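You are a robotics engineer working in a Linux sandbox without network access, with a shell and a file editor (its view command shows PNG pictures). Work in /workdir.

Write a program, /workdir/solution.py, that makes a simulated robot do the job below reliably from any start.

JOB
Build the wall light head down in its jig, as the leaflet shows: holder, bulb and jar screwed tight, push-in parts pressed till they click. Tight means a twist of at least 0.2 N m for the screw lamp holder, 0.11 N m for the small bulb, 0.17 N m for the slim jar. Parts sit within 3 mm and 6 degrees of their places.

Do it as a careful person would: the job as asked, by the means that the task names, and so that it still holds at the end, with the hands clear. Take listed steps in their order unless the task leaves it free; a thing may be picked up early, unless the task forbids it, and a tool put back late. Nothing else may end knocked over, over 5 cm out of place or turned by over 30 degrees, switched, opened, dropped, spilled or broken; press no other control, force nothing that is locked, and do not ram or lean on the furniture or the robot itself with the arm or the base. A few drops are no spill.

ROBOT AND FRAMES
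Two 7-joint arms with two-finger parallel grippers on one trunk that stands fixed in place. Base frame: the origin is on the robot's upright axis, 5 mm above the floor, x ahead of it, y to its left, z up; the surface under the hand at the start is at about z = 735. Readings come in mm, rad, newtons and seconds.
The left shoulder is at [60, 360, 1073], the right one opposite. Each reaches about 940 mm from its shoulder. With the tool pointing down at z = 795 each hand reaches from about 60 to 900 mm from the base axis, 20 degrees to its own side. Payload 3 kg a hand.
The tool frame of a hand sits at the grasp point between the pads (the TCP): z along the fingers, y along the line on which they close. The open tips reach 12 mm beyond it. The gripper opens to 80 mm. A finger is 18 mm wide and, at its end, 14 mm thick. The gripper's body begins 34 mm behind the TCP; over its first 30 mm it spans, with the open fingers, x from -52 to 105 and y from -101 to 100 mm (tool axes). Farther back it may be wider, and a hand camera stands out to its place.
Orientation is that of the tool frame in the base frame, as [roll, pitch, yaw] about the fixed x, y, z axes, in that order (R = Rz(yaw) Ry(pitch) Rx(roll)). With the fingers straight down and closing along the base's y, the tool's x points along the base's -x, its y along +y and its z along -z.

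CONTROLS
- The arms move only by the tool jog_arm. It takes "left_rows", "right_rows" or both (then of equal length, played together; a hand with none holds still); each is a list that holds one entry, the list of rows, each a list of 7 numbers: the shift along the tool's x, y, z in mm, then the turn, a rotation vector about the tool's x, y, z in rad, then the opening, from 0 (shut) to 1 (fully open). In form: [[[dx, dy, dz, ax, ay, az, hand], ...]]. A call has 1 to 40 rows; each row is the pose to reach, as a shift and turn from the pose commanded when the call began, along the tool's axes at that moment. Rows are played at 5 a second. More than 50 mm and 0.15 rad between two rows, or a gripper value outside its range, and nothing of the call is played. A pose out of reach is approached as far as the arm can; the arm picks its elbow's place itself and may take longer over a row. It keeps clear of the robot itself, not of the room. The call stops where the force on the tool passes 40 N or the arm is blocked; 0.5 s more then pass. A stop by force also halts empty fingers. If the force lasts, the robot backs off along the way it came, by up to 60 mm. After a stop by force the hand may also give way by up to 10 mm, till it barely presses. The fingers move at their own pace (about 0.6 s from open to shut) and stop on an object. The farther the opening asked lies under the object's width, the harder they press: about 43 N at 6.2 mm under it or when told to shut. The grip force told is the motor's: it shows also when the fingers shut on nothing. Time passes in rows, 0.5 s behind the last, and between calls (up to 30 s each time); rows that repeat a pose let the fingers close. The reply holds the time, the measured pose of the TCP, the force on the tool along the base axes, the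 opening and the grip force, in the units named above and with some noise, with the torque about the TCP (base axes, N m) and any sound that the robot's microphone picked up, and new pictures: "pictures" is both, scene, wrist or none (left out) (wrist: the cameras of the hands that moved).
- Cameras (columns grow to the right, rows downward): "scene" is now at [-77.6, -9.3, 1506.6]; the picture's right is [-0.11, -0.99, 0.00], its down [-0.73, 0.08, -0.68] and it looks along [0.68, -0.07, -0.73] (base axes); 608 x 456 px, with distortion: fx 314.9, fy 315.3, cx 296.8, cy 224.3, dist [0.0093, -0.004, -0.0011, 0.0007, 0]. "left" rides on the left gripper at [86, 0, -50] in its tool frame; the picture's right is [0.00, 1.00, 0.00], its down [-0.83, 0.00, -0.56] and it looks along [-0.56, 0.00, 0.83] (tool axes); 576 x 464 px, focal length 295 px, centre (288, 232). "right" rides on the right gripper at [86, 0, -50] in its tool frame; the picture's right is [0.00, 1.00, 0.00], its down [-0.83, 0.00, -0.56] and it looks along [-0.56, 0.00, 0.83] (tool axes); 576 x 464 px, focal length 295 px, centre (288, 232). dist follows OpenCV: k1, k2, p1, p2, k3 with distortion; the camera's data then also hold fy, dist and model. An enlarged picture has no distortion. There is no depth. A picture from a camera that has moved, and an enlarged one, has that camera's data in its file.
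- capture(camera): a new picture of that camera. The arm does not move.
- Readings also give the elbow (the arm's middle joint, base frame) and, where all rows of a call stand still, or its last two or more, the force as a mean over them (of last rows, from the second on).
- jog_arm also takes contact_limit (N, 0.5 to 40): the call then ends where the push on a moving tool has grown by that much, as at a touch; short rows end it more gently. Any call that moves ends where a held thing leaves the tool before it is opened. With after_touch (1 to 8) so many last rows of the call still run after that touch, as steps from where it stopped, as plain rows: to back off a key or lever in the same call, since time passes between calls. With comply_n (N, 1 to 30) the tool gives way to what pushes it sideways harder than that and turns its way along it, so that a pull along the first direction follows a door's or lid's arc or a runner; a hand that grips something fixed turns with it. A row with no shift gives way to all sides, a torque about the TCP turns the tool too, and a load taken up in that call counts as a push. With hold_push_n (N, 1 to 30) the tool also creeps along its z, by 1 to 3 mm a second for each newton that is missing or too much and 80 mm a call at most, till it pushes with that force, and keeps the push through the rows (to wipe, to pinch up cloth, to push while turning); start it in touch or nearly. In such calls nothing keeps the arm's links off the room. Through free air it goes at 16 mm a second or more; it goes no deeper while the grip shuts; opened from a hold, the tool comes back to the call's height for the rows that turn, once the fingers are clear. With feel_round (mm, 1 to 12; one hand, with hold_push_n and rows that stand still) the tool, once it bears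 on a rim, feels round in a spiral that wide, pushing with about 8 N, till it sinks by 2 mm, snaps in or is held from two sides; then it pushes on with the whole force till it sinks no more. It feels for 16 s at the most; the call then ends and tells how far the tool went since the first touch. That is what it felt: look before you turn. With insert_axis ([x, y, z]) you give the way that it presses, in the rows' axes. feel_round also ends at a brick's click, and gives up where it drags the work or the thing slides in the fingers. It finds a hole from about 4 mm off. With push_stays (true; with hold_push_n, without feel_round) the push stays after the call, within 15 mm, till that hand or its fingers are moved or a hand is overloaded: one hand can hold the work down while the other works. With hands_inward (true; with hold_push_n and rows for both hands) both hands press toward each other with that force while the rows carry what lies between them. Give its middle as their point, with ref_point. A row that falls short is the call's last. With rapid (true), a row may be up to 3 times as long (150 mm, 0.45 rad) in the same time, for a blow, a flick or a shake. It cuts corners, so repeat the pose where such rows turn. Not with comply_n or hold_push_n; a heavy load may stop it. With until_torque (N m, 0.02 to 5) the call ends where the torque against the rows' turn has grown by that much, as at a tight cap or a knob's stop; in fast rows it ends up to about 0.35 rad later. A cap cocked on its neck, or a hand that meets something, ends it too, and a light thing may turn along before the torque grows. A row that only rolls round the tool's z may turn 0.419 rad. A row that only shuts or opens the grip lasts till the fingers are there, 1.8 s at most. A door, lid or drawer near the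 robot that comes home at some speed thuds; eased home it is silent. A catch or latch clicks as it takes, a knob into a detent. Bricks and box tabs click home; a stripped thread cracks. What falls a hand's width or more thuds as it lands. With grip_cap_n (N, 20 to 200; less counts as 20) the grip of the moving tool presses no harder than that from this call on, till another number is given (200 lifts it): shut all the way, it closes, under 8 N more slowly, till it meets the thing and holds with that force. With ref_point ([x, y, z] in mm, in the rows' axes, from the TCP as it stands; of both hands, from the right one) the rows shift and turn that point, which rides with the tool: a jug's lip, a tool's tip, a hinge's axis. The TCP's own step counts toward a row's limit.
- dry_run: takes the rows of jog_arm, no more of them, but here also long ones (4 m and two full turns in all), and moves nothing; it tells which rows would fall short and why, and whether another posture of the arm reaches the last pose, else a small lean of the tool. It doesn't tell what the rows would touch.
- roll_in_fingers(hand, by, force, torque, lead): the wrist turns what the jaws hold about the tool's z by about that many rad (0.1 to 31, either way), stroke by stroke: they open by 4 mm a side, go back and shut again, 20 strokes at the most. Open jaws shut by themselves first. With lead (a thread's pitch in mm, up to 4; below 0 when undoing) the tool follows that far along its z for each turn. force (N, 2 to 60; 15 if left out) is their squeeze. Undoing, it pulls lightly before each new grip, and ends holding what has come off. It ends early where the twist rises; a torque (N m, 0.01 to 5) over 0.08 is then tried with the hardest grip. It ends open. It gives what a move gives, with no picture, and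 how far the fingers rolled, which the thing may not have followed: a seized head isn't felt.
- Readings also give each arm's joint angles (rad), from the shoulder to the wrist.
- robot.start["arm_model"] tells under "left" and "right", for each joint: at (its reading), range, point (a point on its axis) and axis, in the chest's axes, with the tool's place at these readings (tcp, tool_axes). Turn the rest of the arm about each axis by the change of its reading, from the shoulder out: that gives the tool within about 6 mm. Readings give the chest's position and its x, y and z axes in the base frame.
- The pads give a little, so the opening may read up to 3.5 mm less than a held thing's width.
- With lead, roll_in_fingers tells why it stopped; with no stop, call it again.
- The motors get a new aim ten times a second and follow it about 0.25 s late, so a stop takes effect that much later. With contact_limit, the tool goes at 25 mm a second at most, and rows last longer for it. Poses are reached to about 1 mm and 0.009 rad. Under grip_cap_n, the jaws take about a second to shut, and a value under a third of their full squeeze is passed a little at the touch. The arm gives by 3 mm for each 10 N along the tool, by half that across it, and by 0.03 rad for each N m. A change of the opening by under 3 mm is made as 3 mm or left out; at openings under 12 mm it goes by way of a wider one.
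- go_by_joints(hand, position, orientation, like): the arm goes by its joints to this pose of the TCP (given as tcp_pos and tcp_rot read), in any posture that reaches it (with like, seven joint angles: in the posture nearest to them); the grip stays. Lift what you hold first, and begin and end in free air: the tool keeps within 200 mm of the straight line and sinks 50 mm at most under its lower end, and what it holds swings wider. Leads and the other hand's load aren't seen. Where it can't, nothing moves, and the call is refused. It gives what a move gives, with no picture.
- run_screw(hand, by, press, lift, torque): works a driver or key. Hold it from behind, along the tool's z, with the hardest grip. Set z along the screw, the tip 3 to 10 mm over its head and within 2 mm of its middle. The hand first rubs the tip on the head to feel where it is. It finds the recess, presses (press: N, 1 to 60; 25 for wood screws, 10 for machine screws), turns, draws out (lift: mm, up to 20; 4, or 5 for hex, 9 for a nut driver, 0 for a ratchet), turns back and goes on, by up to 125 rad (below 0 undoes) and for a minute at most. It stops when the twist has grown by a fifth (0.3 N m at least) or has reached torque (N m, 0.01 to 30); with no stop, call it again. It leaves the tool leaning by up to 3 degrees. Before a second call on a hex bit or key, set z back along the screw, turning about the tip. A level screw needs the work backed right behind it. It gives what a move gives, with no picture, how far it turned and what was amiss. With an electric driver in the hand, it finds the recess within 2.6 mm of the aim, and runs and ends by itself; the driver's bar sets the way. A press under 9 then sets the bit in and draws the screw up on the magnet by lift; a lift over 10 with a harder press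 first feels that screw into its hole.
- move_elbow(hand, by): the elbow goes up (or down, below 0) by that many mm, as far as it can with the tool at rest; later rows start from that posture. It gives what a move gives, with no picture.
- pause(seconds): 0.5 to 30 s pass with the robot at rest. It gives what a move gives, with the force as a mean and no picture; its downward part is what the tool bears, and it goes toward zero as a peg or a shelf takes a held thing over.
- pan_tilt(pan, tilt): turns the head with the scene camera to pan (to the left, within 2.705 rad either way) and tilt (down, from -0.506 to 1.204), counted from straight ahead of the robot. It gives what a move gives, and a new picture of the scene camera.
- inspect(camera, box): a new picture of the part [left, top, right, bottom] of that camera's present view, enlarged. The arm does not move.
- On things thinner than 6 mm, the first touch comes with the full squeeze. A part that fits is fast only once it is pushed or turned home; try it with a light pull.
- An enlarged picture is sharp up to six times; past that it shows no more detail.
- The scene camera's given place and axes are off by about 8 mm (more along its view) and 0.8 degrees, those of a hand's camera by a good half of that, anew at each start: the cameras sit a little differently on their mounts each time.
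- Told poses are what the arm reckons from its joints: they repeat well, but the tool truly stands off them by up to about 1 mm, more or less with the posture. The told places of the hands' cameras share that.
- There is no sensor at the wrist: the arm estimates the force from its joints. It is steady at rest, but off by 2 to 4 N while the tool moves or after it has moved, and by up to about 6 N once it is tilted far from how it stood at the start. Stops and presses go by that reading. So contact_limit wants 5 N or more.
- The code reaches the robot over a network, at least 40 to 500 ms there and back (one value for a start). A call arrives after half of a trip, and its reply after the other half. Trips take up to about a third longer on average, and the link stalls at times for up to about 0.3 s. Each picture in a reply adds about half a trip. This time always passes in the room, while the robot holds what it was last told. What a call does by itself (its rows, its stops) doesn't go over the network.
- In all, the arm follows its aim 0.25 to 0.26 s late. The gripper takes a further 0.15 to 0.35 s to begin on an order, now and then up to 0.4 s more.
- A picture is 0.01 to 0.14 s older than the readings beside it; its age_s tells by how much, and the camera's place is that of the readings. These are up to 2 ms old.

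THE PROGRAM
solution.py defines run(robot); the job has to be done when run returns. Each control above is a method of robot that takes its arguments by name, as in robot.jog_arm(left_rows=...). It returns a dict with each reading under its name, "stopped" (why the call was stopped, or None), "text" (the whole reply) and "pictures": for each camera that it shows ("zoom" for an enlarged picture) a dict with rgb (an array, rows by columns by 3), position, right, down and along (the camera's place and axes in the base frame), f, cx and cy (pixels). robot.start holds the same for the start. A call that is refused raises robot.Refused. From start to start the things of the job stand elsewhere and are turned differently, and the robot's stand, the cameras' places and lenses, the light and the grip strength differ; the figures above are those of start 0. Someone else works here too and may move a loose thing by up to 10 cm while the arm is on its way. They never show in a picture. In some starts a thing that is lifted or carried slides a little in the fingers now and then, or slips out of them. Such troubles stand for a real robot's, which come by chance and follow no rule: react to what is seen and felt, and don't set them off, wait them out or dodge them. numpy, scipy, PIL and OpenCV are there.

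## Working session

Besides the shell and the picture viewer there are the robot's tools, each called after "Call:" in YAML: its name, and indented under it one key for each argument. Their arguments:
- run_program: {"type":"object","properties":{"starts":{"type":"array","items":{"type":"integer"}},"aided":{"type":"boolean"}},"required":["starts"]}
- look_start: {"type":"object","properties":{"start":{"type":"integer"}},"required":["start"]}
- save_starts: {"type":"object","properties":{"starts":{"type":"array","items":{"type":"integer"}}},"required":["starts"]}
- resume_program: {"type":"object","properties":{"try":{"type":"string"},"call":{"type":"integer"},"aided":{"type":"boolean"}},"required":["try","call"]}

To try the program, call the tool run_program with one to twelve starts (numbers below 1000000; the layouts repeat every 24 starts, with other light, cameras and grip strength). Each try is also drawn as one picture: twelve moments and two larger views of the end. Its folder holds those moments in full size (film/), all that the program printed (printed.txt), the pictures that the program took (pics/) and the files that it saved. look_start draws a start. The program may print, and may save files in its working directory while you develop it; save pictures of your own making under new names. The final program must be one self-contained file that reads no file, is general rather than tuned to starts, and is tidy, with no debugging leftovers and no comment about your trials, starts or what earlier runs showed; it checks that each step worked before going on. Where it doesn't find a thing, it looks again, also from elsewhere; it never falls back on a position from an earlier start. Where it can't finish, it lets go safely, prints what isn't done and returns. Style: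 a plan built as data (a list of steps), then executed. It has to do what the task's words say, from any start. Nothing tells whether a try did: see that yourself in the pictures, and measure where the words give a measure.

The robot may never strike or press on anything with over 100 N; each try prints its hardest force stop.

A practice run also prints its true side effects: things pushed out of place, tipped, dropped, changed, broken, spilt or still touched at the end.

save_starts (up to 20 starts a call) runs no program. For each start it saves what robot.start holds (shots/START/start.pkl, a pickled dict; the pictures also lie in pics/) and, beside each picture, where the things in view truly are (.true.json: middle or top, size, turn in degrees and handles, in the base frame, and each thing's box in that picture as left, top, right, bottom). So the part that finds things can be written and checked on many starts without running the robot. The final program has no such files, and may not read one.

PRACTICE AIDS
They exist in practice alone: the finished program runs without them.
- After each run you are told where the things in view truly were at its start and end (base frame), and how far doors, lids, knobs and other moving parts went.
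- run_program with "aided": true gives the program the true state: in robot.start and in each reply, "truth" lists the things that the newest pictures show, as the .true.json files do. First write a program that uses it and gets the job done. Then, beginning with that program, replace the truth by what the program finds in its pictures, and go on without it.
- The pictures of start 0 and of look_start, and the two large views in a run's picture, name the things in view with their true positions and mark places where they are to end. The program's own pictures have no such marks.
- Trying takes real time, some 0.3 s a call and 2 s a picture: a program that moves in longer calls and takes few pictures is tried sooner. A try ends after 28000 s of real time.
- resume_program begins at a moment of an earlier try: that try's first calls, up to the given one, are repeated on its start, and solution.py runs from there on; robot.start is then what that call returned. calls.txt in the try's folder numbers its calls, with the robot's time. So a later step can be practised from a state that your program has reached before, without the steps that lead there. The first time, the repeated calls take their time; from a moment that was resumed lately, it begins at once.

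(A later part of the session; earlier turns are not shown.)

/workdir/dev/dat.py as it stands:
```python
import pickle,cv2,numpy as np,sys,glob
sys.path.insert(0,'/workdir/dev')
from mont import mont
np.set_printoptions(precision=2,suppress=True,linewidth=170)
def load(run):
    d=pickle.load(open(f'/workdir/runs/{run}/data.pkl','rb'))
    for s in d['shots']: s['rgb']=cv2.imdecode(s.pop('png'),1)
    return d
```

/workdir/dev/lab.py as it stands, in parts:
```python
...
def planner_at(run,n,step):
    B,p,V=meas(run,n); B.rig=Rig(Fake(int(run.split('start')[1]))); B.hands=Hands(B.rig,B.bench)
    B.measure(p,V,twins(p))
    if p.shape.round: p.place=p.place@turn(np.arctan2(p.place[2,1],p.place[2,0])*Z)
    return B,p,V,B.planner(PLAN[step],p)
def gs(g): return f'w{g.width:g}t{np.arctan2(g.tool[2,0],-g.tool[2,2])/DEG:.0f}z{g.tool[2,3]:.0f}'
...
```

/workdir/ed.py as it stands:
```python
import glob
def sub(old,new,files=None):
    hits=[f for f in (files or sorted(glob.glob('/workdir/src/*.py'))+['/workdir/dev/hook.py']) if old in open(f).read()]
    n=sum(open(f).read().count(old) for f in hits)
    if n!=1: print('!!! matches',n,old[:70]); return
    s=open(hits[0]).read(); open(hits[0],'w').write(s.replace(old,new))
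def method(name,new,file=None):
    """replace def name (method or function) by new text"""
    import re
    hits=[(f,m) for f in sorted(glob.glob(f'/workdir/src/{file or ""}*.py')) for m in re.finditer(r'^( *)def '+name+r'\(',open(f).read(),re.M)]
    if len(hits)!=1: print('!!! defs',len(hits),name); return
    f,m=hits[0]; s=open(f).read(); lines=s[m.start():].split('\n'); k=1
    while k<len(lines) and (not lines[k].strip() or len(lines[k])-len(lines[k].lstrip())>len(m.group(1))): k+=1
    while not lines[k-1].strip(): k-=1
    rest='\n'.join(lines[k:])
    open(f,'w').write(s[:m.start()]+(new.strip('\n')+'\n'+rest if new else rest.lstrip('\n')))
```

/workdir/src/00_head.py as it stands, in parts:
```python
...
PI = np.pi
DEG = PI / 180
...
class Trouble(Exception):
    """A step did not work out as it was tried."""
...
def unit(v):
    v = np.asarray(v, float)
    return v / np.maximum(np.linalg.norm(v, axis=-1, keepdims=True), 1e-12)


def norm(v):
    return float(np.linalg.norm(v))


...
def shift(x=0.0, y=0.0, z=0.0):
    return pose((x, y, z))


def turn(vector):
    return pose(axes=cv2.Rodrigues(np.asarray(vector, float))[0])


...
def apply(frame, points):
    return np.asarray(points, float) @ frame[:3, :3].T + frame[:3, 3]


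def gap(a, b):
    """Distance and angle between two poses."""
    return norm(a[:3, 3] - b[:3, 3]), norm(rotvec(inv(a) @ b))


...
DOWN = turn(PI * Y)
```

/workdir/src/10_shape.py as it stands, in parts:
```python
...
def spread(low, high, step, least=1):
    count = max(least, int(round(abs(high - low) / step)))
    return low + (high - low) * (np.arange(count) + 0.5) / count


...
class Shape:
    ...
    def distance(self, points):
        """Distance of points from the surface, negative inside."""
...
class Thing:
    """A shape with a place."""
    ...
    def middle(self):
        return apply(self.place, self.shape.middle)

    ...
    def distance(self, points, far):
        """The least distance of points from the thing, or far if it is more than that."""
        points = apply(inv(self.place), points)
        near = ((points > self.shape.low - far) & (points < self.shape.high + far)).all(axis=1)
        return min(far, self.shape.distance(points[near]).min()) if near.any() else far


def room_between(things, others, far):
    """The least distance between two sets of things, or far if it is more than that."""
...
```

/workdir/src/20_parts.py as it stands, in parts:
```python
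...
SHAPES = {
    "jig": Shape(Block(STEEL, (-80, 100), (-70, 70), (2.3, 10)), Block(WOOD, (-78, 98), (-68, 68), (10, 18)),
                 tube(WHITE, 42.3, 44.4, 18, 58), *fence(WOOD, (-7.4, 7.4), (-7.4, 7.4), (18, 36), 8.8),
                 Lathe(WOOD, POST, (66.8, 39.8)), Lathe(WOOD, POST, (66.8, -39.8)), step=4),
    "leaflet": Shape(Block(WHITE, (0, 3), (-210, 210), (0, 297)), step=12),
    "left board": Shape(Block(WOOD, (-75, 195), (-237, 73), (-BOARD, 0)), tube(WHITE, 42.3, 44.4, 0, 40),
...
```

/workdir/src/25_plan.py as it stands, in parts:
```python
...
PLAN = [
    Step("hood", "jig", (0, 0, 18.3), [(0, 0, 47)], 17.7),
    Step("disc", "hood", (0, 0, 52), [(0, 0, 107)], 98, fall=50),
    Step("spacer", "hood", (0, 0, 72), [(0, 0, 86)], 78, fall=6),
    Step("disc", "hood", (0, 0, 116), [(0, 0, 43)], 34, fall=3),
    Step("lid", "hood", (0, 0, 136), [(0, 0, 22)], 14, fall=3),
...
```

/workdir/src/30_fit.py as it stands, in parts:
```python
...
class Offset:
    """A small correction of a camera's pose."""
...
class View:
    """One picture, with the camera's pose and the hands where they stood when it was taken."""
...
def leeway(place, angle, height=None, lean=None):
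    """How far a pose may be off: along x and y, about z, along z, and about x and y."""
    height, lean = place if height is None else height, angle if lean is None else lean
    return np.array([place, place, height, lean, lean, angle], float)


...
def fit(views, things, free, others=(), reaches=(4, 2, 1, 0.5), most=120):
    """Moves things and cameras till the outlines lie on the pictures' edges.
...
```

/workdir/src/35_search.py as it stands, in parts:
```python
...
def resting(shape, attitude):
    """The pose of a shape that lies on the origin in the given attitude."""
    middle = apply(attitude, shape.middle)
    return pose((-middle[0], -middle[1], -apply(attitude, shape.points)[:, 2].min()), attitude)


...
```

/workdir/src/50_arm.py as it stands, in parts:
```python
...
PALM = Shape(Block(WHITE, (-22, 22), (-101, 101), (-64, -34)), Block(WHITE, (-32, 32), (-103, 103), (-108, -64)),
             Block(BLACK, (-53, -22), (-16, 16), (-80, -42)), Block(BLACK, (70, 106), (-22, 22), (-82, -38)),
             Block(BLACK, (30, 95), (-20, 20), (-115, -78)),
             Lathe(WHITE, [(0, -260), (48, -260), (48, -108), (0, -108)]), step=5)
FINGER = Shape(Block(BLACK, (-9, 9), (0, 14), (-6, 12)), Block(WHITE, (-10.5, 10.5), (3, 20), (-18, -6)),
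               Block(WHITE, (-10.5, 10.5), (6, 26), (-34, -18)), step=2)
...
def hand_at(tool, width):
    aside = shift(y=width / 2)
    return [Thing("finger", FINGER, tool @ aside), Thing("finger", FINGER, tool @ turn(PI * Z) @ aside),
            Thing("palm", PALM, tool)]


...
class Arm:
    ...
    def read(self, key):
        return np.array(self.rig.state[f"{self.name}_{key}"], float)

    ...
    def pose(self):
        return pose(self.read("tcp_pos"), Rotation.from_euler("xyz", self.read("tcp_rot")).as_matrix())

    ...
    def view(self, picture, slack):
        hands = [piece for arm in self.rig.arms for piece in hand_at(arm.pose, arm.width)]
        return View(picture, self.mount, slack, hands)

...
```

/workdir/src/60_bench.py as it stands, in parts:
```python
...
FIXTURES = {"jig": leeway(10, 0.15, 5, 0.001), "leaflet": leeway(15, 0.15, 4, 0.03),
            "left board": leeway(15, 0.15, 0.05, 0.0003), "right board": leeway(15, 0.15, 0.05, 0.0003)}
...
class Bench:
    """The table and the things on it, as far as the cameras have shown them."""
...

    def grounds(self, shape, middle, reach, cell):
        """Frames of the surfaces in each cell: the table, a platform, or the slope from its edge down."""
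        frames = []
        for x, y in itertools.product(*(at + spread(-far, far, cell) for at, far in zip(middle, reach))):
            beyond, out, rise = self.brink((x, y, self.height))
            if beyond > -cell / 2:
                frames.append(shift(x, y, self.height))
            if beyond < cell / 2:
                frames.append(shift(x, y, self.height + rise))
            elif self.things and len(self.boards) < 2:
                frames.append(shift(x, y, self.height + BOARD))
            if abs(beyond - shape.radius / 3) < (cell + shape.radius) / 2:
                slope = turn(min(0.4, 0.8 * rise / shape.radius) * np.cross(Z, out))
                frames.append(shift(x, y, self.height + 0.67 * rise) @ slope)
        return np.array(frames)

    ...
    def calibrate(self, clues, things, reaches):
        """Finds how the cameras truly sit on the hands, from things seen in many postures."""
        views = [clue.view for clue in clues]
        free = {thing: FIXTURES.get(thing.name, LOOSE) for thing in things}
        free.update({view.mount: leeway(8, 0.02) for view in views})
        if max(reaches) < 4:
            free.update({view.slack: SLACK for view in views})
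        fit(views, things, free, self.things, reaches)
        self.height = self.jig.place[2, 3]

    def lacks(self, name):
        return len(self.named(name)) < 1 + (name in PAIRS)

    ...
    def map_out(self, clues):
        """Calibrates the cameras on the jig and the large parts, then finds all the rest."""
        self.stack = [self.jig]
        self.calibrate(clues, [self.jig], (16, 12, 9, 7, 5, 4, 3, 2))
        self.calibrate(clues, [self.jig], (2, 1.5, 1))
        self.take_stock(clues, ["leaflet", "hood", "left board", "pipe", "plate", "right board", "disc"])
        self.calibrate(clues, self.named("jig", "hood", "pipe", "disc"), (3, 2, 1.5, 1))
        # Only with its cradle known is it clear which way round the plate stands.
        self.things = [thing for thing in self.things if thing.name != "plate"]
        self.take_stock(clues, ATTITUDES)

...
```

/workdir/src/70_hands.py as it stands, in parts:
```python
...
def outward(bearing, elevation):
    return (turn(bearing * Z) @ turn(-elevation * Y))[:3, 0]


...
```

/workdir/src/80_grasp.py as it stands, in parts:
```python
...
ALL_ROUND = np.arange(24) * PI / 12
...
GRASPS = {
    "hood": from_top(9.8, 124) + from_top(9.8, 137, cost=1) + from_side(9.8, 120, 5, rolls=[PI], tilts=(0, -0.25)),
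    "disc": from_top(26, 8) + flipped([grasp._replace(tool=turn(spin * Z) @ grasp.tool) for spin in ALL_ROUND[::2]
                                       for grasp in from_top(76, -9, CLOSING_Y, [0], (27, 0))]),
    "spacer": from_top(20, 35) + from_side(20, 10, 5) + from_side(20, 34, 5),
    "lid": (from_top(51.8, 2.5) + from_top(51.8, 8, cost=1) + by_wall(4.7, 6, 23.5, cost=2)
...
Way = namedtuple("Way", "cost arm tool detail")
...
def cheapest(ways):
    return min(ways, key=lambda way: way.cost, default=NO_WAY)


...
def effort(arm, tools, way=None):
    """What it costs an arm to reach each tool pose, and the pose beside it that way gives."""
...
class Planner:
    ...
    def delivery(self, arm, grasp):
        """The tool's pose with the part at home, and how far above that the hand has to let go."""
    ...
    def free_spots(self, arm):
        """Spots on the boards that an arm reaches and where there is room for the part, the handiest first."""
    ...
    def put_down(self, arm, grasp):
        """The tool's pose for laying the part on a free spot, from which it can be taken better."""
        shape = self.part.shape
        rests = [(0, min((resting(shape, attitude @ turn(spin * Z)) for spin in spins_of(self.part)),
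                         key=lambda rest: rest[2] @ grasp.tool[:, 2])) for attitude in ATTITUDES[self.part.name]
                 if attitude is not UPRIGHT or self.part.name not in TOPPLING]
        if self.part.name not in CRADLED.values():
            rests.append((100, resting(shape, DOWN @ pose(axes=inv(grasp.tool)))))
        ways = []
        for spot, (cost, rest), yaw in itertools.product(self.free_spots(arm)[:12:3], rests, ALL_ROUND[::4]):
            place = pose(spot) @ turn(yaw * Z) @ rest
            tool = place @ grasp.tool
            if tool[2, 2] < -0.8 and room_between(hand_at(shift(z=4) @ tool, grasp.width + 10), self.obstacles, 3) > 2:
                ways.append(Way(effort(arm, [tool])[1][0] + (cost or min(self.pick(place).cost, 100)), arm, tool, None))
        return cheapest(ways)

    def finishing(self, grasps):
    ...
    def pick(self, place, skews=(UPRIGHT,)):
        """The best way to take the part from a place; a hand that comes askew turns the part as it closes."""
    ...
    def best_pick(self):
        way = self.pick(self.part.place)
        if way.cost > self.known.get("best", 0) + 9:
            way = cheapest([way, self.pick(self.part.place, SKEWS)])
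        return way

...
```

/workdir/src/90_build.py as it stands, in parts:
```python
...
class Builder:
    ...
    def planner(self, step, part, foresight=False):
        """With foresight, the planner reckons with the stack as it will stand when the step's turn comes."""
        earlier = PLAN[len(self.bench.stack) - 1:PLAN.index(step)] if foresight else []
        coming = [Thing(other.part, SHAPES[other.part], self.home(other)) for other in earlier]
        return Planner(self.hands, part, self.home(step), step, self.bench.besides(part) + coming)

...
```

```bash
cd /workdir; ./tr 026; awk '/===== step 0/,/xxx/' runs/026_start83/log.txt | grep -vE " res |watch|advance|locate|study|ELBOW|move_elbow|probe ->|touch|pick ->" | cut -c1-150 | head -60
```

```text
start68 look lay_down | 4lid probe x3 | 9conn press_home | 13pin lay_down, press_home | 16coll press_home
start78 8conn WOULD MEET | 9conn take:fingers did not close on connector as they should x2, lay_down, press_home | 11grom lay_down | 12plat probe x3 | 13pin press_home | 16coll press_home
start79 look lay_down | 8conn press_home | 9conn press_home | 13pin press_home | 15jar screw_home | 16coll press_home
start80 look lay_down x3, take:connector is no longer where it was | 5hold screw_home | 9conn lay_down x15
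start83 0hood probe x450, insert:hood did not find its seat x7, lay_down x3, lower:left hand fell short: None x4
start87 9conn press_home | 10cove WOULD MEET | 11grom lay_down | 12plat probe x2 | 13pin press_home | 14bulb WOULD MEET | 16coll press_home
start89 look lay_down | 8conn probe x15, insert:connector did not find its seat | 9conn press_home | 12plat probe x2 | 13pin press_home | 14bulb probe x2 | 15jar screw_home | 16coll press_home
start91 6slee probe x2 | 9conn press_home | 13pin press_home | 16coll press_home
 141 ===== step 0 hood t=139 cpu=167
 141 carry_out hood
 164     m002 hood 3 share 0.84 moved [ 4.3 -3.  -0.9] 0.5deg
 164   pick_up (1.12 left <755.0 215.4 888.7|-5.1 -14.9 161.6> (G(w9.8 t-16 z138) 23.80 <0.0 0.0 0.0|0.0 0.0 0.0>)) hood
 164    take left hood G(w9.8 t-16 z138) 23.80 <0.0 0.0 0.0|0.0 0.0 0.0>
 170     m003 hood 1 share 0.89 moved [ 0.8 -0.6 -0.1] 0.1deg
 173     grip left 0 -> 9.20 41.20
 174   insert (0.09 left <714.3 -152.9 897.2|-13.7 -8.0 119.2> 0.00) hood
 180    line_up hood left (0 0 47)
 184     m004 hood 4 share 0.44 moved [-0.9  0.4 -0.3] 0.4deg
 184     m005 hood 4 share 0.43 moved [ 0.  -0.  -0.1] 0.1deg
 189     m006 hood 4 share 0.44 moved [ 0.5 -0.3  0.3] 0.0deg
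 189     m007 hood 4 share 0.43 moved [0.1 0.  0.1] 0.0deg
 189    lower hood left 0.00
 191     probed <-0.3 0.6 17.8|-0.0 0.1 -0.2>
 192     probed <-0.3 0.6 17.8|-0.0 0.1 -0.2>
 197     probed <1.9 1.0 17.7|0.3 -0.3 -0.2>
 198     probed <1.5 0.5 17.8|-0.1 -0.1 0.3>
 202     probed <0.5 1.5 17.7|0.0 0.0 -0.3>
 203     probed <0.6 1.2 17.6|0.1 0.0 0.3>
 205     probed <-0.4 1.1 17.5|-0.0 0.0 -0.3>
 206     probed <-0.6 1.1 17.5|-0.0 0.0 -0.3>
 208     probed <-1.3 0.2 17.4|-0.0 0.0 0.2>
 209     probed <-1.1 -0.1 17.3|-0.1 -0.0 0.2>
 213     probed <-0.9 -0.5 17.7|-0.0 0.0 -0.3>
 214     probed <-0.8 -0.7 17.7|-0.0 0.0 -0.3>
 217     probed <0.3 -1.0 17.7|-0.0 0.0 0.3>
 218     probed <0.3 -1.2 17.7|-0.0 0.0 0.3>
 222     probed <0.0 0.5 17.4|0.1 -0.1 -5.2>
 223     probed <0.0 0.4 17.4|0.1 -0.1 -5.2>
 226     probed <-0.6 0.1 17.3|0.0 0.2 5.2>
 227     probed <-0.7 0.1 17.3|0.2 0.3 5.2>
 232     probed <-0.1 0.6 17.4|0.2 -0.1 -10.2>
 233     probed <0.4 -0.2 17.4|0.1 -0.2 -10.2>
 235     probed <-0.4 -0.0 17.4|-0.0 0.3 10.1>
 236     probed <-0.5 -0.3 17.4|-0.2 0.3 10.1>
 239     probed <0.5 -0.1 17.1|-0.0 -0.3 -14.7>
 240     probed <0.3 0.1 17.1|-0.0 -0.3 -15.2>
 245     probed <0.2 0.6 17.3|0.0 0.0 15.2>
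 246     probed <0.2 0.4 17.3|0.0 0.0 15.2>
 249     probed <-0.2 -0.2 17.3|-0.1 0.0 -20.0>
 250     probed <-0.3 -0.3 17.2|-0.1 0.0 -20.0>
 253     probed <1.2 0.6 17.2|0.3 -0.2 19.7>
 254     probed <0.9 -0.1 17.2|0.1 0.0 20.1>
 257     probed <-0.3 0.6 17.3|0.2 0.0 -25.3>
 258     probed <-0.2 1.0 17.3|0.3 0.1 -25.2>
 263     probed <-0.4 -0.3 17.1|0.0 0.0 24.8>
 264     probed <-0.5 -0.2 17.1|-0.0 0.0 25.4>
 266     probed <0.8 -1.1 16.9|-0.4 -0.2 -29.8>
 267     probed <0.6 -0.2 16.9|-0.1 -0.1 -30.2>
 272     probed <0.3 0.3 17.0|0.1 -0.0 30.3>
 273     probed <-0.1 0.6 17.0|0.2 0.1 29.8>
 276     probed <0.0 -0.1 17.1|-0.2 -0.0 -34.8>
 277     probed <-0.5 -0.3 17.1|-0.2 -0.0 -34.8>
 282     probed <0.2 0.7 17.2|0.1 -0.1 35.0>
 283     probed <0.1 0.3 17.2|0.1 -0.1 35.0>
 288     probed <0.4 -2.6 16.8|0.1 0.0 -39.4>
 289     probed <-0.4 -2.4 16.8|0.2 0.3 -40.0>
 294     probed <-0.3 0.3 17.1|0.1 -0.0 40.0>
 295     probed <-0.5 0.4 17.1|0.1 0.1 40.0>
```

View /workdir/runs/026_start83/m/007.jpg

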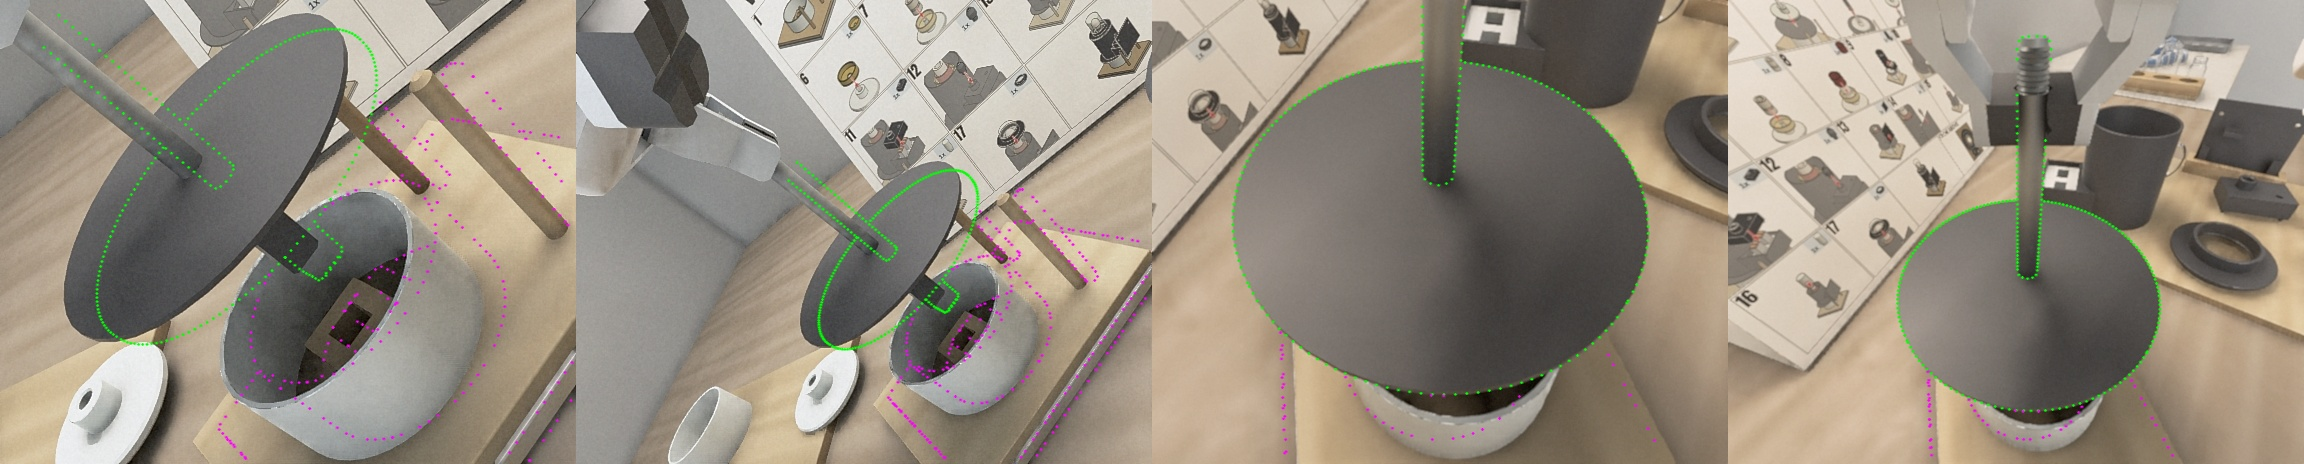

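```bash
cd /workdir && head -32 runs/026_start83/log.txt | cut -c1-150; grep -h "find jig" runs/02[0-6]*/log.txt | awk '{printf "%s ", $4}'; echo; for f in runs/026*/log.txt; do grep -m1 "hood 4 share" $f; done
```

```text
   0 look_about
  12  find jig 0.46 <725.5 -169.9 733.7|0.1 -0.1 -46.2>
 102  ELBOW right [ 286.  -355.  1307.8] [-0.2  0.5  0.6  1.7 -0.6  0.9 -2. ] None
 102  # move_elbow right {'hand': 'right', 'by': 100}  {'right hand out of reach, approached as far as the arm can': 'row 1'} F [0.5 0.3 0.2] w 79.90
 125  find leaflet 0.27 <915.4 -273.3 753.5|-7.9 28.9 13.5>
 125  find hood 0.40 <750.8 218.3 752.1|0.1 -1.3 -57.5>
 125  find left board 0.25 <752.1 218.4 747.4|-0.0 0.0 -93.5>
 125  find pipe 0.29 <717.4 -385.7 762.7|-0.4 0.9 17.4>
 125  find plate 0.31 <607.9 -532.3 752.1|-0.4 -0.2 -91.6>
 125  find right board 0.34 <594.3 -534.2 747.4|0.0 -0.0 -91.6>
 125  find disc 0.53 <621.2 27.2 748.6|11.9 -1.2 4.9>
 125  find disc 0.32 <747.0 33.2 748.6|-1.2 1.0 -173.7>
 125  find plate 0.31 <604.6 -531.5 755.4|0.0 -0.9 -90.5>
 125  find collar 0.22 <596.3 -346.4 751.7|3.7 2.0 1.6>
 125  find cover 0.32 <576.9 -456.7 756.0|-1.1 -1.3 -76.3>
 125  find lid 0.62 <627.1 254.4 751.5|1.7 -0.4 -177.1>
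 125  find sleeve 0.62 <583.4 138.7 750.9|-1.2 -1.0 -5.0>
 125  find bulb 0.31 <496.3 73.3 766.0|-80.3 40.4 153.3>
 125  find holder 0.37 <540.9 249.1 770.2|75.4 -28.9 160.5>
 125  find spacer 0.58 <551.0 218.1 751.4|-0.2 0.3 7.2>
 125  find connector 0.14 <706.4 -106.4 776.8|-46.7 76.2 -58.5>
 125  find grommet 0.13 <448.4 -458.9 759.8|-44.2 48.1 -52.1>
 125  find pin 0.13 <698.3 -110.7 758.2|37.8 -52.3 -47.9>
 125  find jar 0.25 <749.4 -548.0 768.0|-46.4 -64.5 -125.0>
 125 mounts <3.3 -2.6 0.1|0.4 0.5 -0.4> <-1.8 1.6 3.0|0.3 0.4 -1.1>
 125 tidy_up
 125  is_safe hood hood
 125  is_safe disc disc
 125  is_safe disc disc
 125  is_safe spacer spacer
 125  is_safe disc disc
 125  is_safe disc disc
0.66 0.68 0.65 0.65 0.70 0.72 0.69 0.60 0.74 0.67 0.55 0.68 0.71 0.65 0.66 0.70 0.64 0.65 0.71 0.48 0.66 0.72 0.71 0.65 0.69 0.67 0.69 0.71 0.46 0.63 0.63 0.72 
 179     m005 hood 4 share 0.90 moved [0.2 0.2 0.3] 0.2deg
 159     m003 hood 4 share 0.83 moved [0.5 0.5 0.1] 0.2deg
 187     m005 hood 4 share 0.87 moved [0.2 0.3 0.4] 0.3deg
 285     m012 hood 4 share 0.79 moved [ 0.1 -0.1  0.6] 0.5deg
 184     m004 hood 4 share 0.44 moved [-0.9  0.4 -0.3] 0.4deg
 158     m003 hood 4 share 0.90 moved [-0.   1.1  0.5] 0.2deg
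 176     m005 hood 4 share 0.87 moved [-0.   0.2 -0.2] 0.2deg
 153     m003 hood 4 share 0.87 moved [0.3 0.6 0. ] 0.1deg
```

```bash
cd /workdir && cat >> dev/lab.py <<'E'
def survey_of(rn):
    t=open(f'/workdir/runs/{rn}/log.txt').read(); end=int(re.search(r'(\d+) +mounts',t)[1]); first=[int(x) for x in re.findall(r'(\d+) +find jig',t)][-1]
    M={h:Offset() for h in('left','right')}; V=[]
    for f in sorted(glob.glob(f'/workdir/runs/{rn}/ov/*.pkl')):
        if first<=int(f[-8:-4])<=end:
            s=pickle.load(open(f,'rb')); P=s['told']; p=dict(rgb=cv2.imdecode(s['png'],1),position=P[:3,3],right=P[:3,0],down=P[:3,1],along=P[:3,2],f=s['f'],cx=s['centre'][0]+.5,cy=s['centre'][1]+.5)
            V.append(View(p,M[s['arm']],Offset(),[Thing(a,FINGER if a=='finger' else PALM,b) for a,b in s['hands']]))
    x=[float(a) for a in re.split('[ |]',re.findall(r'find jig \S+ <(.*)>',t)[-1])]
    return V,M,pose(x[:3],turn(x[5]*DEG*Z))
E
cat > dev/c1.py <<'E'
exec(open('/workdir/dev/lab.py').read())
for rn in [f.split('/')[1] for f in sorted(glob.glob('runs/02[0146]*/found.pkl'))][int(sys.argv[1])::2]:
    V,M,j0=survey_of(rn)
    if len(V)<5: continue
    ref=pickle.load(open(f'runs/{rn}/found.pkl','rb'))[0][1]; out=[]; t0=time.process_time()
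    for reaches in ((16,12,9,7,5,4,3,2),(32,26,20,16,12,9,7,5,4,3,2)):
        for m in M.values(): m.place=pose()
        jig=Thing('jig',SHAPES['jig'],j0); free={jig:FIXTURES['jig'],**{m:leeway(8,0.02) for m in M.values()}}
        if len(reaches)>8: fit(V[1:],[jig],{jig:FIXTURES['jig']},[],(30,24,18,14,10)); reaches=reaches[3:]
        s,=fit(V[1:],[jig],free,[],reaches)
        out.append(f"{s:.2f} "+' '.join(f"{fit([v for v in V[1:] if v.mount is m],[jig],{},[],(2,))[0]:.2f}" for m in M.values())+f' d{gap(jig.place,ref)[0]:.1f}')
    print(rn,(j0-jig.place)[:3,3].round(0),' | '.join(out),f'cpu {time.process_time()-t0:.1f}',flush=True)
E
python3 dev/c1.py 0 > /tmp/a.txt & python3 dev/c1.py 1; wait; cat /tmp/a.txt
```

```text
020_start49 [ 1. -2. -5.] 0.74 0.74 0.74 d0.1 | 0.74 0.74 0.74 d0.1 cpu 1.1
020_start51 [ 2. -1.  3.] 0.68 0.72 0.64 d0.5 | 0.68 0.72 0.64 d0.5 cpu 1.1
020_start58 [ 2.  1. -7.] 0.77 0.79 0.74 d0.3 | 0.77 0.79 0.74 d0.3 cpu 1.1
020_start69 [ 1. -4. -6.] 0.75 0.73 0.76 d0.2 | 0.75 0.73 0.75 d0.2 cpu 1.1
021_start56 [ 4.  3. -2.] 0.68 0.70 0.66 d0.5 | 0.68 0.70 0.65 d0.5 cpu 1.0
021_start61 [-2.  6. 13.] 0.68 0.74 0.63 d0.7 | 0.68 0.74 0.62 d0.7 cpu 1.1
021_start65 [ 4. -1. -7.] 0.66 0.65 0.68 d0.6 | 0.66 0.65 0.68 d0.7 cpu 1.1
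021_start74 [ 3. -0. -1.] 0.73 0.72 0.74 d0.4 | 0.73 0.72 0.74 d0.4 cpu 1.1
024_start55 [ 10.  -4. -14.] 0.69 0.71 0.67 d0.2 | 0.69 0.71 0.68 d0.2 cpu 1.1
024_start60 [12. -3. -7.] 0.63 0.65 0.60 d0.4 | 0.63 0.66 0.60 d0.4 cpu 1.1
024_start66 [5. 1. 8.] 0.73 0.71 0.75 d0.4 | 0.73 0.71 0.75 d0.4 cpu 1.1
024_start70 [ 1.  6. -2.] 0.67 0.65 0.68 d0.2 | 0.67 0.65 0.68 d0.2 cpu 1.1
026_start78 [ 6.  2. -7.] 0.71 0.68 0.73 d0.4 | 0.71 0.69 0.73 d0.4 cpu 1.1
026_start80 [ 7.  3. -5.] 0.70 0.71 0.69 d0.2 | 0.70 0.71 0.70 d0.3 cpu 1.0
026_start87 [ 5. -3. -1.] 0.72 0.74 0.69 d0.1 | 0.72 0.74 0.69 d0.1 cpu 1.1
026_start91 [-4. -4.  7.] 0.66 0.70 0.61 d0.5 | 0.65 0.70 0.61 d0.4 cpu 1.1
020_start48 [ 4.  4. -3.] 0.71 0.70 0.71 d0.3 | 0.70 0.70 0.71 d0.3 cpu 1.1
020_start50 [ 3.  2. -8.] 0.73 0.74 0.72 d0.1 | 0.73 0.74 0.72 d0.1 cpu 1.1
020_start53 [ 3. -0. -1.] 0.71 0.68 0.73 d0.2 | 0.71 0.68 0.73 d0.1 cpu 1.1
020_start62 [ 2. -2. -1.] 0.72 0.68 0.74 d0.1 | 0.72 0.68 0.74 d0.1 cpu 1.1
021_start52 [ 2.  6. -1.] 0.72 0.72 0.71 d0.4 | 0.71 0.71 0.71 d0.4 cpu 1.1
021_start59 [-1. -3.  0.] 0.68 0.70 0.66 d0.1 | 0.68 0.70 0.66 d0.1 cpu 1.0
021_start64 [-4. -1. -8.] 0.64 0.58 0.70 d0.5 | 0.64 0.58 0.70 d0.5 cpu 1.1
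021_start71 [ 3. -5.  6.] 0.74 0.76 0.72 d0.3 | 0.75 0.76 0.72 d0.3 cpu 1.1
024_start54 [  0.   5. -11.] 0.67 0.71 0.63 d0.3 | 0.67 0.70 0.63 d0.3 cpu 1.1
024_start57 [ 3. -3.  1.] 0.65 0.69 0.60 d0.5 | 0.65 0.69 0.60 d0.5 cpu 1.1
024_start63 [ 4.  6. -5.] 0.74 0.75 0.73 d0.3 | 0.74 0.75 0.73 d0.3 cpu 1.1
024_start67 [2. 4. 5.] 0.71 0.69 0.73 d0.2 | 0.71 0.68 0.73 d0.2 cpu 1.1
026_start68 [ 3. -4. -8.] 0.62 0.57 0.67 d0.4 | 0.62 0.57 0.67 d0.4 cpu 1.1
026_start79 [ 2. -5.  2.] 0.71 0.74 0.67 d0.3 | 0.70 0.74 0.66 d0.3 cpu 1.1
026_start83 [ 15. -19. -14.] 0.19 0.22 0.16 d3.1 | 0.71 0.69 0.71 d9.8 cpu 1.1
026_start89 [ 1. -4. -4.] 0.72 0.75 0.68 d0.4 | 0.72 0.75 0.68 d0.4 cpu 1.1
```

```bash
cd /workdir && awk '/tidy_up/,/===== step 0/' runs/026_start80/log.txt | grep -vE " res |watch|advance|locate|study|ELBOW|move_elbow|probe ->|touch|pick ->|is_safe" | cut -c1-190 | head -40;  awk '/===== step 9/,/xxx/' runs/026_start80/log.txt | grep -vE " res |watch|advance|locate|study|ELBOW|move_elbow|probe ->|touch|    pick ->" | cut -c1-190 | head -40
```

```text
 120 tidy_up
 120  make_safe holder
 134     m001 holder 3 share 0.88 moved [ 1.2 -0.7  1. ] 2.0deg
 134   pick_up (8.59 left <533.7 535.5 773.2|-0.3 -0.2 -65.9> (G(w27 t-90 z6) 41.00 <0.0 0.0 0.0|0.0 0.0 0.0>)) holder
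 134    take left holder G(w27 t-90 z6) 41.00 <0.0 0.0 0.0|0.0 0.0 0.0>
 138     m002 holder 1 share 0.82 moved [-0.5 -0.9  0.2] 0.8deg
 143     grip left 0 -> 25.50 32.70
 144  make_safe holder
 144   put_away holder left
 144    put_down -> (8.51 left <720.2 395.8 773.3|-0.4 -0.2 89.9> None)
 144    lay_down (8.51 left <720.2 395.8 773.3|-0.4 -0.2 89.9> None)
 149     let_go left 10 [-0.2  0.3 50. ]
 150      grip left 37 -> 37.40 0.10
 151  make_safe connector
 163     m003 connector 3 share 0.83 moved [-1.   1.   0.9] 1.0deg
 163   pick_up (10.52 right <741.4 -12.1 769.6|-17.2 -0.1 129.0> (G(w20 t-90 z16) 34.00 <0.0 0.0 0.0|0.0 0.0 0.0>)) connector
 163    take right connector G(w20 t-90 z16) 34.00 <0.0 0.0 0.0|0.0 0.0 0.0>
 166     m004 connector 1 share 0.80 moved [0.2 0.7 0.1] 1.3deg
 169     grip right 0 -> 19.10 33.50
 170  make_safe connector
 170   put_away connector right
 170    put_down -> (inf None None None)
 170    lay_down (200 right <741.4 -12.2 769.8|-17.1 -0.1 128.9> None)
 173     let_go right 10 [-0.1 14.7 47.8]
 174      grip right 30 -> 30.20 0.00
 175  make_safe connector
 184     m005 connector 3 share 0.84 moved [-0.3 -0.5  0.2] 0.7deg
 184   pick_up (10.88 right <741.2 -12.7 769.8|-17.5 -0.1 129.5> (G(w20 t-90 z16) 34.00 <0.0 0.0 0.0|0.0 0.0 0.0>)) connector
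 184    take right connector G(w20 t-90 z16) 34.00 <0.0 0.0 0.0|0.0 0.0 0.0>
 187     m006 connector 1 share 0.05 moved [-1.3  1.6 -0.2] 0.9deg
 187     TROUBLE take the connector is no longer where it was
 187  make_safe connector
 196     m007 connector 3 share 0.13 moved [-5.  -2.5  1.3] 12.3deg
 196    look_round connector connector
 229     find connector 0.53 <816.1 30.5 753.1|79.0 39.6 -81.5>
 242     m008 connector 3 share 0.53 moved [-1.9  1.3  1.3] 5.3deg
 242   pick_up (20.13 left <823.8 9.5 765.8|-11.6 -22.3 -62.3> (G(w20 t104 z25) 29.52 <0.0 1.3 0.1|12.6 0.0 0.0>)) connector
 242    take left connector G(w20 t104 z25) 29.52 <0.0 1.3 0.1|12.6 0.0 0.0>
 247     m009 connector 1 share 0.78 moved [ 1.3 -2.1  0.5] 2.9deg
 252     grip left 0 -> 19.60 32.70
 768 ===== step 9 connector t=1269 cpu=412
 768 carry_out connector
 781     m063 connector 3 share 0.78 moved [-0.7 -1.5 -3.4] 0.6deg
 781   pick -> (13.31 left <778.3 345.2 769.4|-0.2 -0.3 59.5> (G(w20 t90 z6) 34.00 <0.0 0.0 0.0|0.0 0.0 0.0>))
 781   pick -> (13.88 left <778.3 345.2 769.4|-0.2 -0.3 72.1> (G(w20 t90 z6) 38.52 <0.0 0.0 0.0|0.0 0.0 -12.6>))
 781   pick_up (13.31 left <778.3 345.2 769.4|-0.2 -0.3 59.5> (G(w20 t90 z6) 34.00 <0.0 0.0 0.0|0.0 0.0 0.0>)) connector
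 781    take left connector G(w20 t90 z6) 34.00 <0.0 0.0 0.0|0.0 0.0 0.0>
 786     m064 connector 1 share 0.77 moved [1.3 0.8 0.8] 0.6deg
 792     grip left 0 -> 19.10 33.10
 793   hand_over -> (inf None None None)
 793   put_away connector left
 793    put_down -> (13.28 left <695.3 342.3 769.2|-0.0 0.1 120.1> None)
 793    lay_down (13.28 left <695.3 342.3 769.2|-0.0 0.1 120.1> None)
 796     let_go left 10 [ 0.1  0.  50. ]
 797      grip left 30 -> 30.20 0.10
 810     m065 connector 3 share 0.73 moved [-0.  -1.4 -1.1] 1.5deg
 810   pick -> (13.28 left <696.3 340.1 769.5|-1.4 -0.3 120.5> (G(w20 t90 z6) 34.00 <0.0 0.0 0.0|0.0 0.0 0.0>))
 810   pick -> (13.84 left <696.3 340.1 769.5|-1.4 -0.3 107.9> (G(w20 t90 z6) 38.52 <0.0 0.0 0.0|0.0 0.0 12.6>))
 810   pick_up (13.28 left <696.3 340.1 769.5|-1.4 -0.3 120.5> (G(w20 t90 z6) 34.00 <0.0 0.0 0.0|0.0 0.0 0.0>)) connector
 810    take left connector G(w20 t90 z6) 34.00 <0.0 0.0 0.0|0.0 0.0 0.0>
 814     m066 connector 1 share 0.80 moved [0.  1.3 0.9] 1.2deg
 820     grip left 0 -> 19.20 32.90
 821   hand_over -> (inf None None None)
 821   put_away connector left
 821    put_down -> (13.28 left <696.2 341.9 769.1|-0.0 0.1 120.3> None)
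 821    lay_down (13.28 left <696.2 341.9 769.1|-0.0 0.1 120.3> None)
 824     let_go left 10 [ 0.1  0.  50. ]
 825      grip left 30 -> 30.20 0.10
 837     m067 connector 3 share 0.75 moved [ 0.1  0.8 -0.7] 0.8deg
 837   pick -> (13.25 left <690.4 350.7 769.9|-0.2 0.1 120.9> (G(w20 t90 z16) 34.00 <0.0 0.0 0.0|0.0 0.0 0.0>))
 837   pick -> (13.83 left <690.4 350.7 769.9|-0.2 0.1 133.5> (G(w20 t90 z16) 38.52 <0.0 0.0 0.0|0.0 0.0 -12.6>))
 837   pick_up (13.25 left <690.4 350.7 769.9|-0.2 0.1 120.9> (G(w20 t90 z16) 34.00 <0.0 0.0 0.0|0.0 0.0 0.0>)) connector
 837    take left connector G(w20 t90 z16) 34.00 <0.0 0.0 0.0|0.0 0.0 0.0>
 840     m068 connector 1 share 0.80 moved [0.1 0.8 0.5] 0.9deg
 843     grip left 0 -> 19.10 33.50
 844   hand_over -> (inf None None None)
 844   put_away connector left
 844    put_down -> (13.28 left <690.9 350.5 769.4|-0.2 -0.0 120.1> None)
 844    lay_down (13.28 left <690.9 350.5 769.4|-0.2 -0.0 120.1> None)
 847     let_go left 10 [-0.   0.2 50. ]
```

```bash
cd /workdir && python3 - <<'E'
exec(open('/workdir/dev/lab.py').read())
np.set_printoptions(precision=1,suppress=True)
B,p,V,P=planner_at('026_start80',65,9)
L,R=B.rig.arms
print([ (t.name,t.middle.round(0)) for t in B.bench.things if t not in B.bench.stack])
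for a in (L,R):
    print(a.name,[(gs(g),round(P.delivery(a,g).cost,1)) for g in GRASPS['connector'] if np.isfinite(P.delivery(a,g).cost)][:8])
S=P.free_spots(L); print(len(S))
rest=resting(p.shape,turn(PI/2*Y))
for s in S[:40]:
    t0=time.process_time()
    print(s,[round(float(P.pick(pose(s)@turn(y*Z)@rest).cost),1) for y in ALL_ROUND[::4]],round(effort(R,[pose(s+100*Z,DOWN)])[1][0],1),round(time.process_time()-t0,1))
E
```

```text
[('leaflet', array([1088.,   28.,  846.])), ('left board', array([686., 426., 771.])), ('right board', array([ 676., -166.,  761.])), ('plate', array([ 655., -264.,  807.])), ('collar', array([651., -88., 768.])), ('cover', array([ 661., -194.,  776.])), ('bulb', array([583., 306., 770.])), ('grommet', array([ 509., -373.,  756.])), ('pin', array([ 504., -215.,  754.])), ('jar', array([ 809., -260.,  782.])), ('connector', array([691., 349., 762.]))]
left [('w20t-0z38', np.float64(4.3)), ('w20t-8z40', np.float64(2.5)), ('w20t16z41', np.float64(4.1)), ('w20t-16z41', np.float64(2.2)), ('w20t24z41', np.float64(2.5)), ('w20t-24z41', np.float64(2.3)), ('w20t32z41', np.float64(2.5)), ('w20t-0z38', np.float64(4.3))]
right []
28
[658.8 349.5 755.3] [13.3, 13.3, 13.3, 13.3, 13.3, 13.3] inf 1.4
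[625.6 377.6 755.3] [13.3, 13.3, 13.3, 13.3, 13.3, 13.3] inf 0.5
[592.4 405.7 755.2] [13.3, 13.3, 13.3, 13.3, 13.3, 13.3] inf 0.5
[690.1 351.4 755.3] [13.3, 13.3, 13.3, 13.3, 13.3, 13.3] inf 0.5
[657.  379.5 755.3] [13.3, 13.3, 13.3, 13.3, 13.3, 13.3] inf 0.5
[623.8 407.6 755.3] [13.3, 13.3, 13.3, 13.3, 13.3, 13.3] inf 0.5
[590.7 435.6 755.2] [13.3, 13.3, 13.3, 13.3, 13.3, 13.3] inf 0.5
[688.3 381.4 755.3] [13.3, 13.3, 13.3, 13.3, 13.3, 13.3] inf 0.5
[655.2 409.4 755.3] [13.3, 13.3, 13.3, 13.3, 13.3, 13.3] inf 0.5
[721.5 353.3 755.3] [13.3, 13.3, 13.3, 13.3, 13.3, 13.3] inf 0.5
[622.  437.5 755.2] [13.3, 13.3, 13.3, 13.3, 13.3, 13.3] inf 0.5
[588.9 465.6 755.2] [13.3, 13.3, 13.3, 13.3, 13.3, 13.3] inf 0.4
[686.6 411.3 755.3] [13.3, 13.3, 13.3, 13.3, 13.3, 13.3] inf 0.4
[719.7 383.2 755.3] [13.3, 13.3, 13.3, 13.3, 13.3, 13.3] inf 0.5
[653.4 439.4 755.3] [13.3, 13.3, 13.3, 13.3, 13.3, 13.3] inf 0.4
[752.9 355.2 755.3] [13.3, 13.3, 13.3, 13.3, 13.3, 13.3] inf 0.5
[620.2 467.5 755.2] [13.3, 13.3, 13.3, 13.3, 13.3, 13.3] inf 0.5
[587.1 495.5 755.2] [13.3, 13.3, 13.3, 13.3, 13.3, 13.3] inf 0.4
[651.6 469.3 755.2] [13.3, 13.3, 13.3, 13.3, 13.3, 13.3] inf 0.5
[751.1 385.1 755.3] [13.3, 13.3, 13.3, 13.3, 13.3, 13.3] inf 0.5
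[784.2 357.  755.3] [13.3, 13.3, 13.3, 13.3, 13.3, 13.3] inf 0.5
[618.4 497.4 755.2] [13.3, 13.3, 13.3, 13.3, 13.3, 13.3] inf 0.5
[649.8 499.3 755.2] [13.3, 13.3, 13.3, 13.3, 13.3, 13.3] inf 0.4
[782.5 387.  755.3] [13.3, 13.3, 13.3, 13.3, 13.3, 13.3] inf 0.5
[684.8 441.3 755.3] [13.3, 13.3, 13.3, 13.3, 13.3, 13.3] inf 0.5
[717.9 413.2 755.3] [13.3, 13.3, 13.3, 13.3, 13.3, 13.3] inf 0.5
[683.  471.2 755.3] [13.3, 13.3, 13.8, 13.3, 13.3, 13.8] inf 0.8
[681.2 501.2 755.2] [13.3, 13.8, 13.8, 13.3, 13.8, 13.3] inf 0.7
```

```bash
cd /workdir && python3 - <<'E'
from ed import *
method('free_spots','''
    def free_spots(self, arm, spots):
        """Those of the spots that an arm reaches and where there is room for the part, the handiest first."""
        ring = np.array([outward(bearing, 0) for bearing in ALL_ROUND])
        area = np.vstack([ring * r + 6 * Z for r in spread(0, max(self.part.shape.radius, 36), 6)])
        spots = [spot for spot in spots if min(thing.distance(area + spot, 3) for thing in self.obstacles) >= 3
                 and effort(arm, [pose(spot + 100 * Z, DOWN)])[1][0] < 3]
        return sorted(spots, key=lambda spot: max(norm(spot - each.chain.points[0]) for each in self.rig.arms)
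                      - 3 * min(thing.distance(spot[None] + 70 * Z, 70) for thing in self.obstacles))
''')
sub('''        ways = []
        for spot, (cost, rest), yaw in itertools.product(self.free_spots(arm)[:12:3], rests, ALL_ROUND[::4]):
            place = pose(spot) @ turn(yaw * Z) @ rest
            tool = place @ grasp.tool
            if tool[2, 2] < -0.8 and room_between(hand_at(shift(z=4) @ tool, grasp.width + 10), self.obstacles, 3) > 2:
                ways.append(Way(effort(arm, [tool])[1][0] + (cost or min(self.pick(place).cost, 100)), arm, tool, None))
        return cheapest(ways)
''','''        on_boards, on_table = (self.free_spots(arm, spots) for spots in self.bench.spots())
        ways = []
        for spot, (cost, rest), yaw in itertools.product(on_boards[:12:3] + on_table[:9:3], rests, ALL_ROUND[::4]):
            place = pose(spot) @ turn(yaw * Z) @ rest
            tool = place @ grasp.tool
            if tool[2, 2] < -0.8 and room_between(hand_at(shift(z=4) @ tool, grasp.width + 10), self.obstacles, 3) > 2:
                cost = (cost or min(self.pick(place).cost, 100)) + 1.5 * (spot[2] < self.bench.height + 1)
                ways.append(Way(cost + effort(arm, [tool])[1][0], arm, tool, None))
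        return cheapest(ways)
''')
sub('''    def grounds(self, shape, middle, reach, cell):''','''    def spots(self):
        """Where parts can be laid down: on the boards, and on the table between them."""
        on_boards = [apply(board.place, (x, y, 0)) for board in self.boards for x, y in itertools.product(
            *(spread(low + 45, high - 45, 30) for low, high in board.shape.boxes[0, :2]))]
        back, middle, _ = self.jig.middle
        front = min([spot[0] for spot in on_boards], default=back)
        return on_boards, np.array(list(itertools.product(spread(front, back, 30), middle + spread(-180, 180, 30),
                                                          [self.height])))

    def grounds(self, shape, middle, reach, cell):''')
sub('''        fit(views, things, free, self.things, reaches)
        self.height = self.jig.place[2, 3]
''','''        shares = fit(views, things, free, self.things, reaches)
        self.height = self.jig.place[2, 3]
        return shares[0]
''')
sub('''        """Finds how the cameras truly sit on the hands, from things seen in many postures."""''','''        """Finds how the cameras truly sit on the hands, from things seen in many postures; returns how well."""''')
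sub('''    def lacks(self, name):''','''    def pin_down_jig(self, clues):
        """Fits the jig and the cameras to all overviews, from several first guesses if need be."""
        rough = self.jig.place
        for way in (0 * X, X, -X, Y, -Y, Z, -Z):
            self.jig.place = pose(30 * way) @ rough
            for clue in clues:
                clue.view.mount.place = pose()
            fit([clue.view for clue in clues], [self.jig], {self.jig: FIXTURES["jig"]}, reaches=(30, 24, 18, 14, 10))
            if self.calibrate(clues, [self.jig], (16, 12, 9, 7, 5, 4, 3, 2)) > 0.45:
                return
        raise Trouble("the overviews do not agree on where the jig is")

    def lacks(self, name):''')
sub('''        self.calibrate(clues, [self.jig], (16, 12, 9, 7, 5, 4, 3, 2))
        self.calibrate(clues, [self.jig], (2, 1.5, 1))''','''        self.pin_down_jig(clues)
        self.calibrate(clues, [self.jig], (2, 1.5, 1))''')
E
cat > dev/c2.py <<'E'
exec(open('/workdir/dev/lab.py').read())
rng=np.random.default_rng(int(sys.argv[1])); C=namedtuple('C','view')
for rn in [f.split('/')[1] for f in sorted(glob.glob('runs/02[0146]*/found.pkl'))][int(sys.argv[1])::2]:
    V,M,j0=survey_of(rn); out=[]; ref=None
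    for k in range(7):
        b=Bench(); d=unit(rng.normal(size=3))*40; sh=[]
        b.things=[Thing('jig',SHAPES['jig'],j0 if ref is None else pose(d)@ref@turn(rng.normal()*0.06*Z))]
        cal=b.calibrate; b.calibrate=lambda *a:(sh.append(cal(*a)),sh[-1])[1]
        try: b.pin_down_jig([C(v) for v in V[1:]])
        except Trouble: out.append('FAIL'); continue
        if ref is None: ref=b.jig.place
        out.append('/'.join(f'{100*s:.0f}' for s in sh)+(f' d{gap(ref,b.jig.place)[0]:.1f}' if gap(ref,b.jig.place)[0]>0.5 else ''))
    print(rn,*out,sep=', ',flush=True)
E
python3 dev/c2.py 0 > /tmp/a.txt & python3 dev/c2.py 1; wait; cat /tmp/a.txt
python3 - <<'E'
exec(open('/workdir/dev/lab.py').read())
np.set_printoptions(precision=1,suppress=True)
for n,k in ((65,0),(3,1)):
    B,p,V,P=planner_at('026_start80',n,9); P=B.planner(PLAN[9],p,True)
    w=B.planner(PLAN[9],p).best_pick(); t0=time.process_time(); d=P.put_down(w.arm,w.detail[0]); print(w.arm.name,w.cost,d.cost,d.tool[:3,3],time.process_time()-t0)
E
```

```text
020_start49, 74, 74, 37/7/74, 74, 74, 74, 74
020_start51, 68, 15/5/68, 68, 68, 17/21/11/68, 68, 17/5/20/68
020_start58, 77, 23/9/12/77, 77, 77, 24/14/18/16/77, 77, 18/77
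020_start69, 75, 75, 75, 75, 75, 75, 75
021_start56, 68, 68, 14/13/9/68, 68, 46 d5.4, 17/11/68, 15/6/68
021_start61, 68, 68, 68, 68, 69, 69, 68
021_start65, 66, 17/7/11/13/66, 67, 67, 67, 67, 66
021_start74, 73, 19/18/21/73, 39/9/73, 73, 73, 73, 13/22/13/73
024_start55, 69, 69, 70, 67, 69, 69, 19/69
024_start60, 63, 63, 63, 63, 63, 17/63, 63
024_start66, 73, 73, 14/7/17/73, 73, 74, 73, 73
024_start70, 67, 67, 67, 66, 16/67, 67, 67
026_start78, 71, 71, 71, 71, 71, 71, 71
026_start80, 70, 70, 14/6/70, 52 d1.3, 20/7/14/70, 17/6/70, 70
026_start87, 72, 15/9/72, 72, 72, 72, 72, 72
026_start91, 65, 65, 66, 19/16/65, 66, 65, 65
020_start48, 70, 70, 70, 71, 14/70, 70, 71
020_start50, 73, 73, 73, 73, 15/7/73, 73, 21/18/18/73
020_start53, 71, 71, 27/20/4/15/71, 71, 71, 70, 71
020_start62, 72, 18/72, 17/72, 71, 72, 71, 72
021_start52, 71, 72, 71, 18/10/72, 18/71, 71, 71
021_start59, 68, 19/68, 68, 68, 68, 59, 68
021_start64, 64, 64, 19/5/65, 19/18/64, 64, 63, 65
021_start71, 75, 17/14/75, 19/75, 75, 18/14/75, 10/20/7/12/75, 19/75
024_start54, 67, 67, 67, 67, 67, 16/67, 67
024_start57, 65, 9/8/10/12/65, 65, 65, 9/9/8/12/65, 19/65, 65
024_start63, 74, 74, 75, 75, 74, 75, 75
024_start67, 71, 56, 71, 71, 19/17/71, 71, 71
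026_start68, 62, 62, 62, 62, 62, 62, 19/7/15/17/62
026_start79, 70, 18/11/70, 70, 71, 71, 70, 70
026_start83, 71, 71, 71, 71, 19/71, 71, 71
026_start89, 72, 18/72, 72, 72, 63, 19/17/72, 72
left 13.285919912703427 8.265352536520668 [589.6  -2.1 760.4] 5.672961544
right 10.5132929982226 5.109956082612433 [597.3   7.  763.8] 3.842864413000001
```

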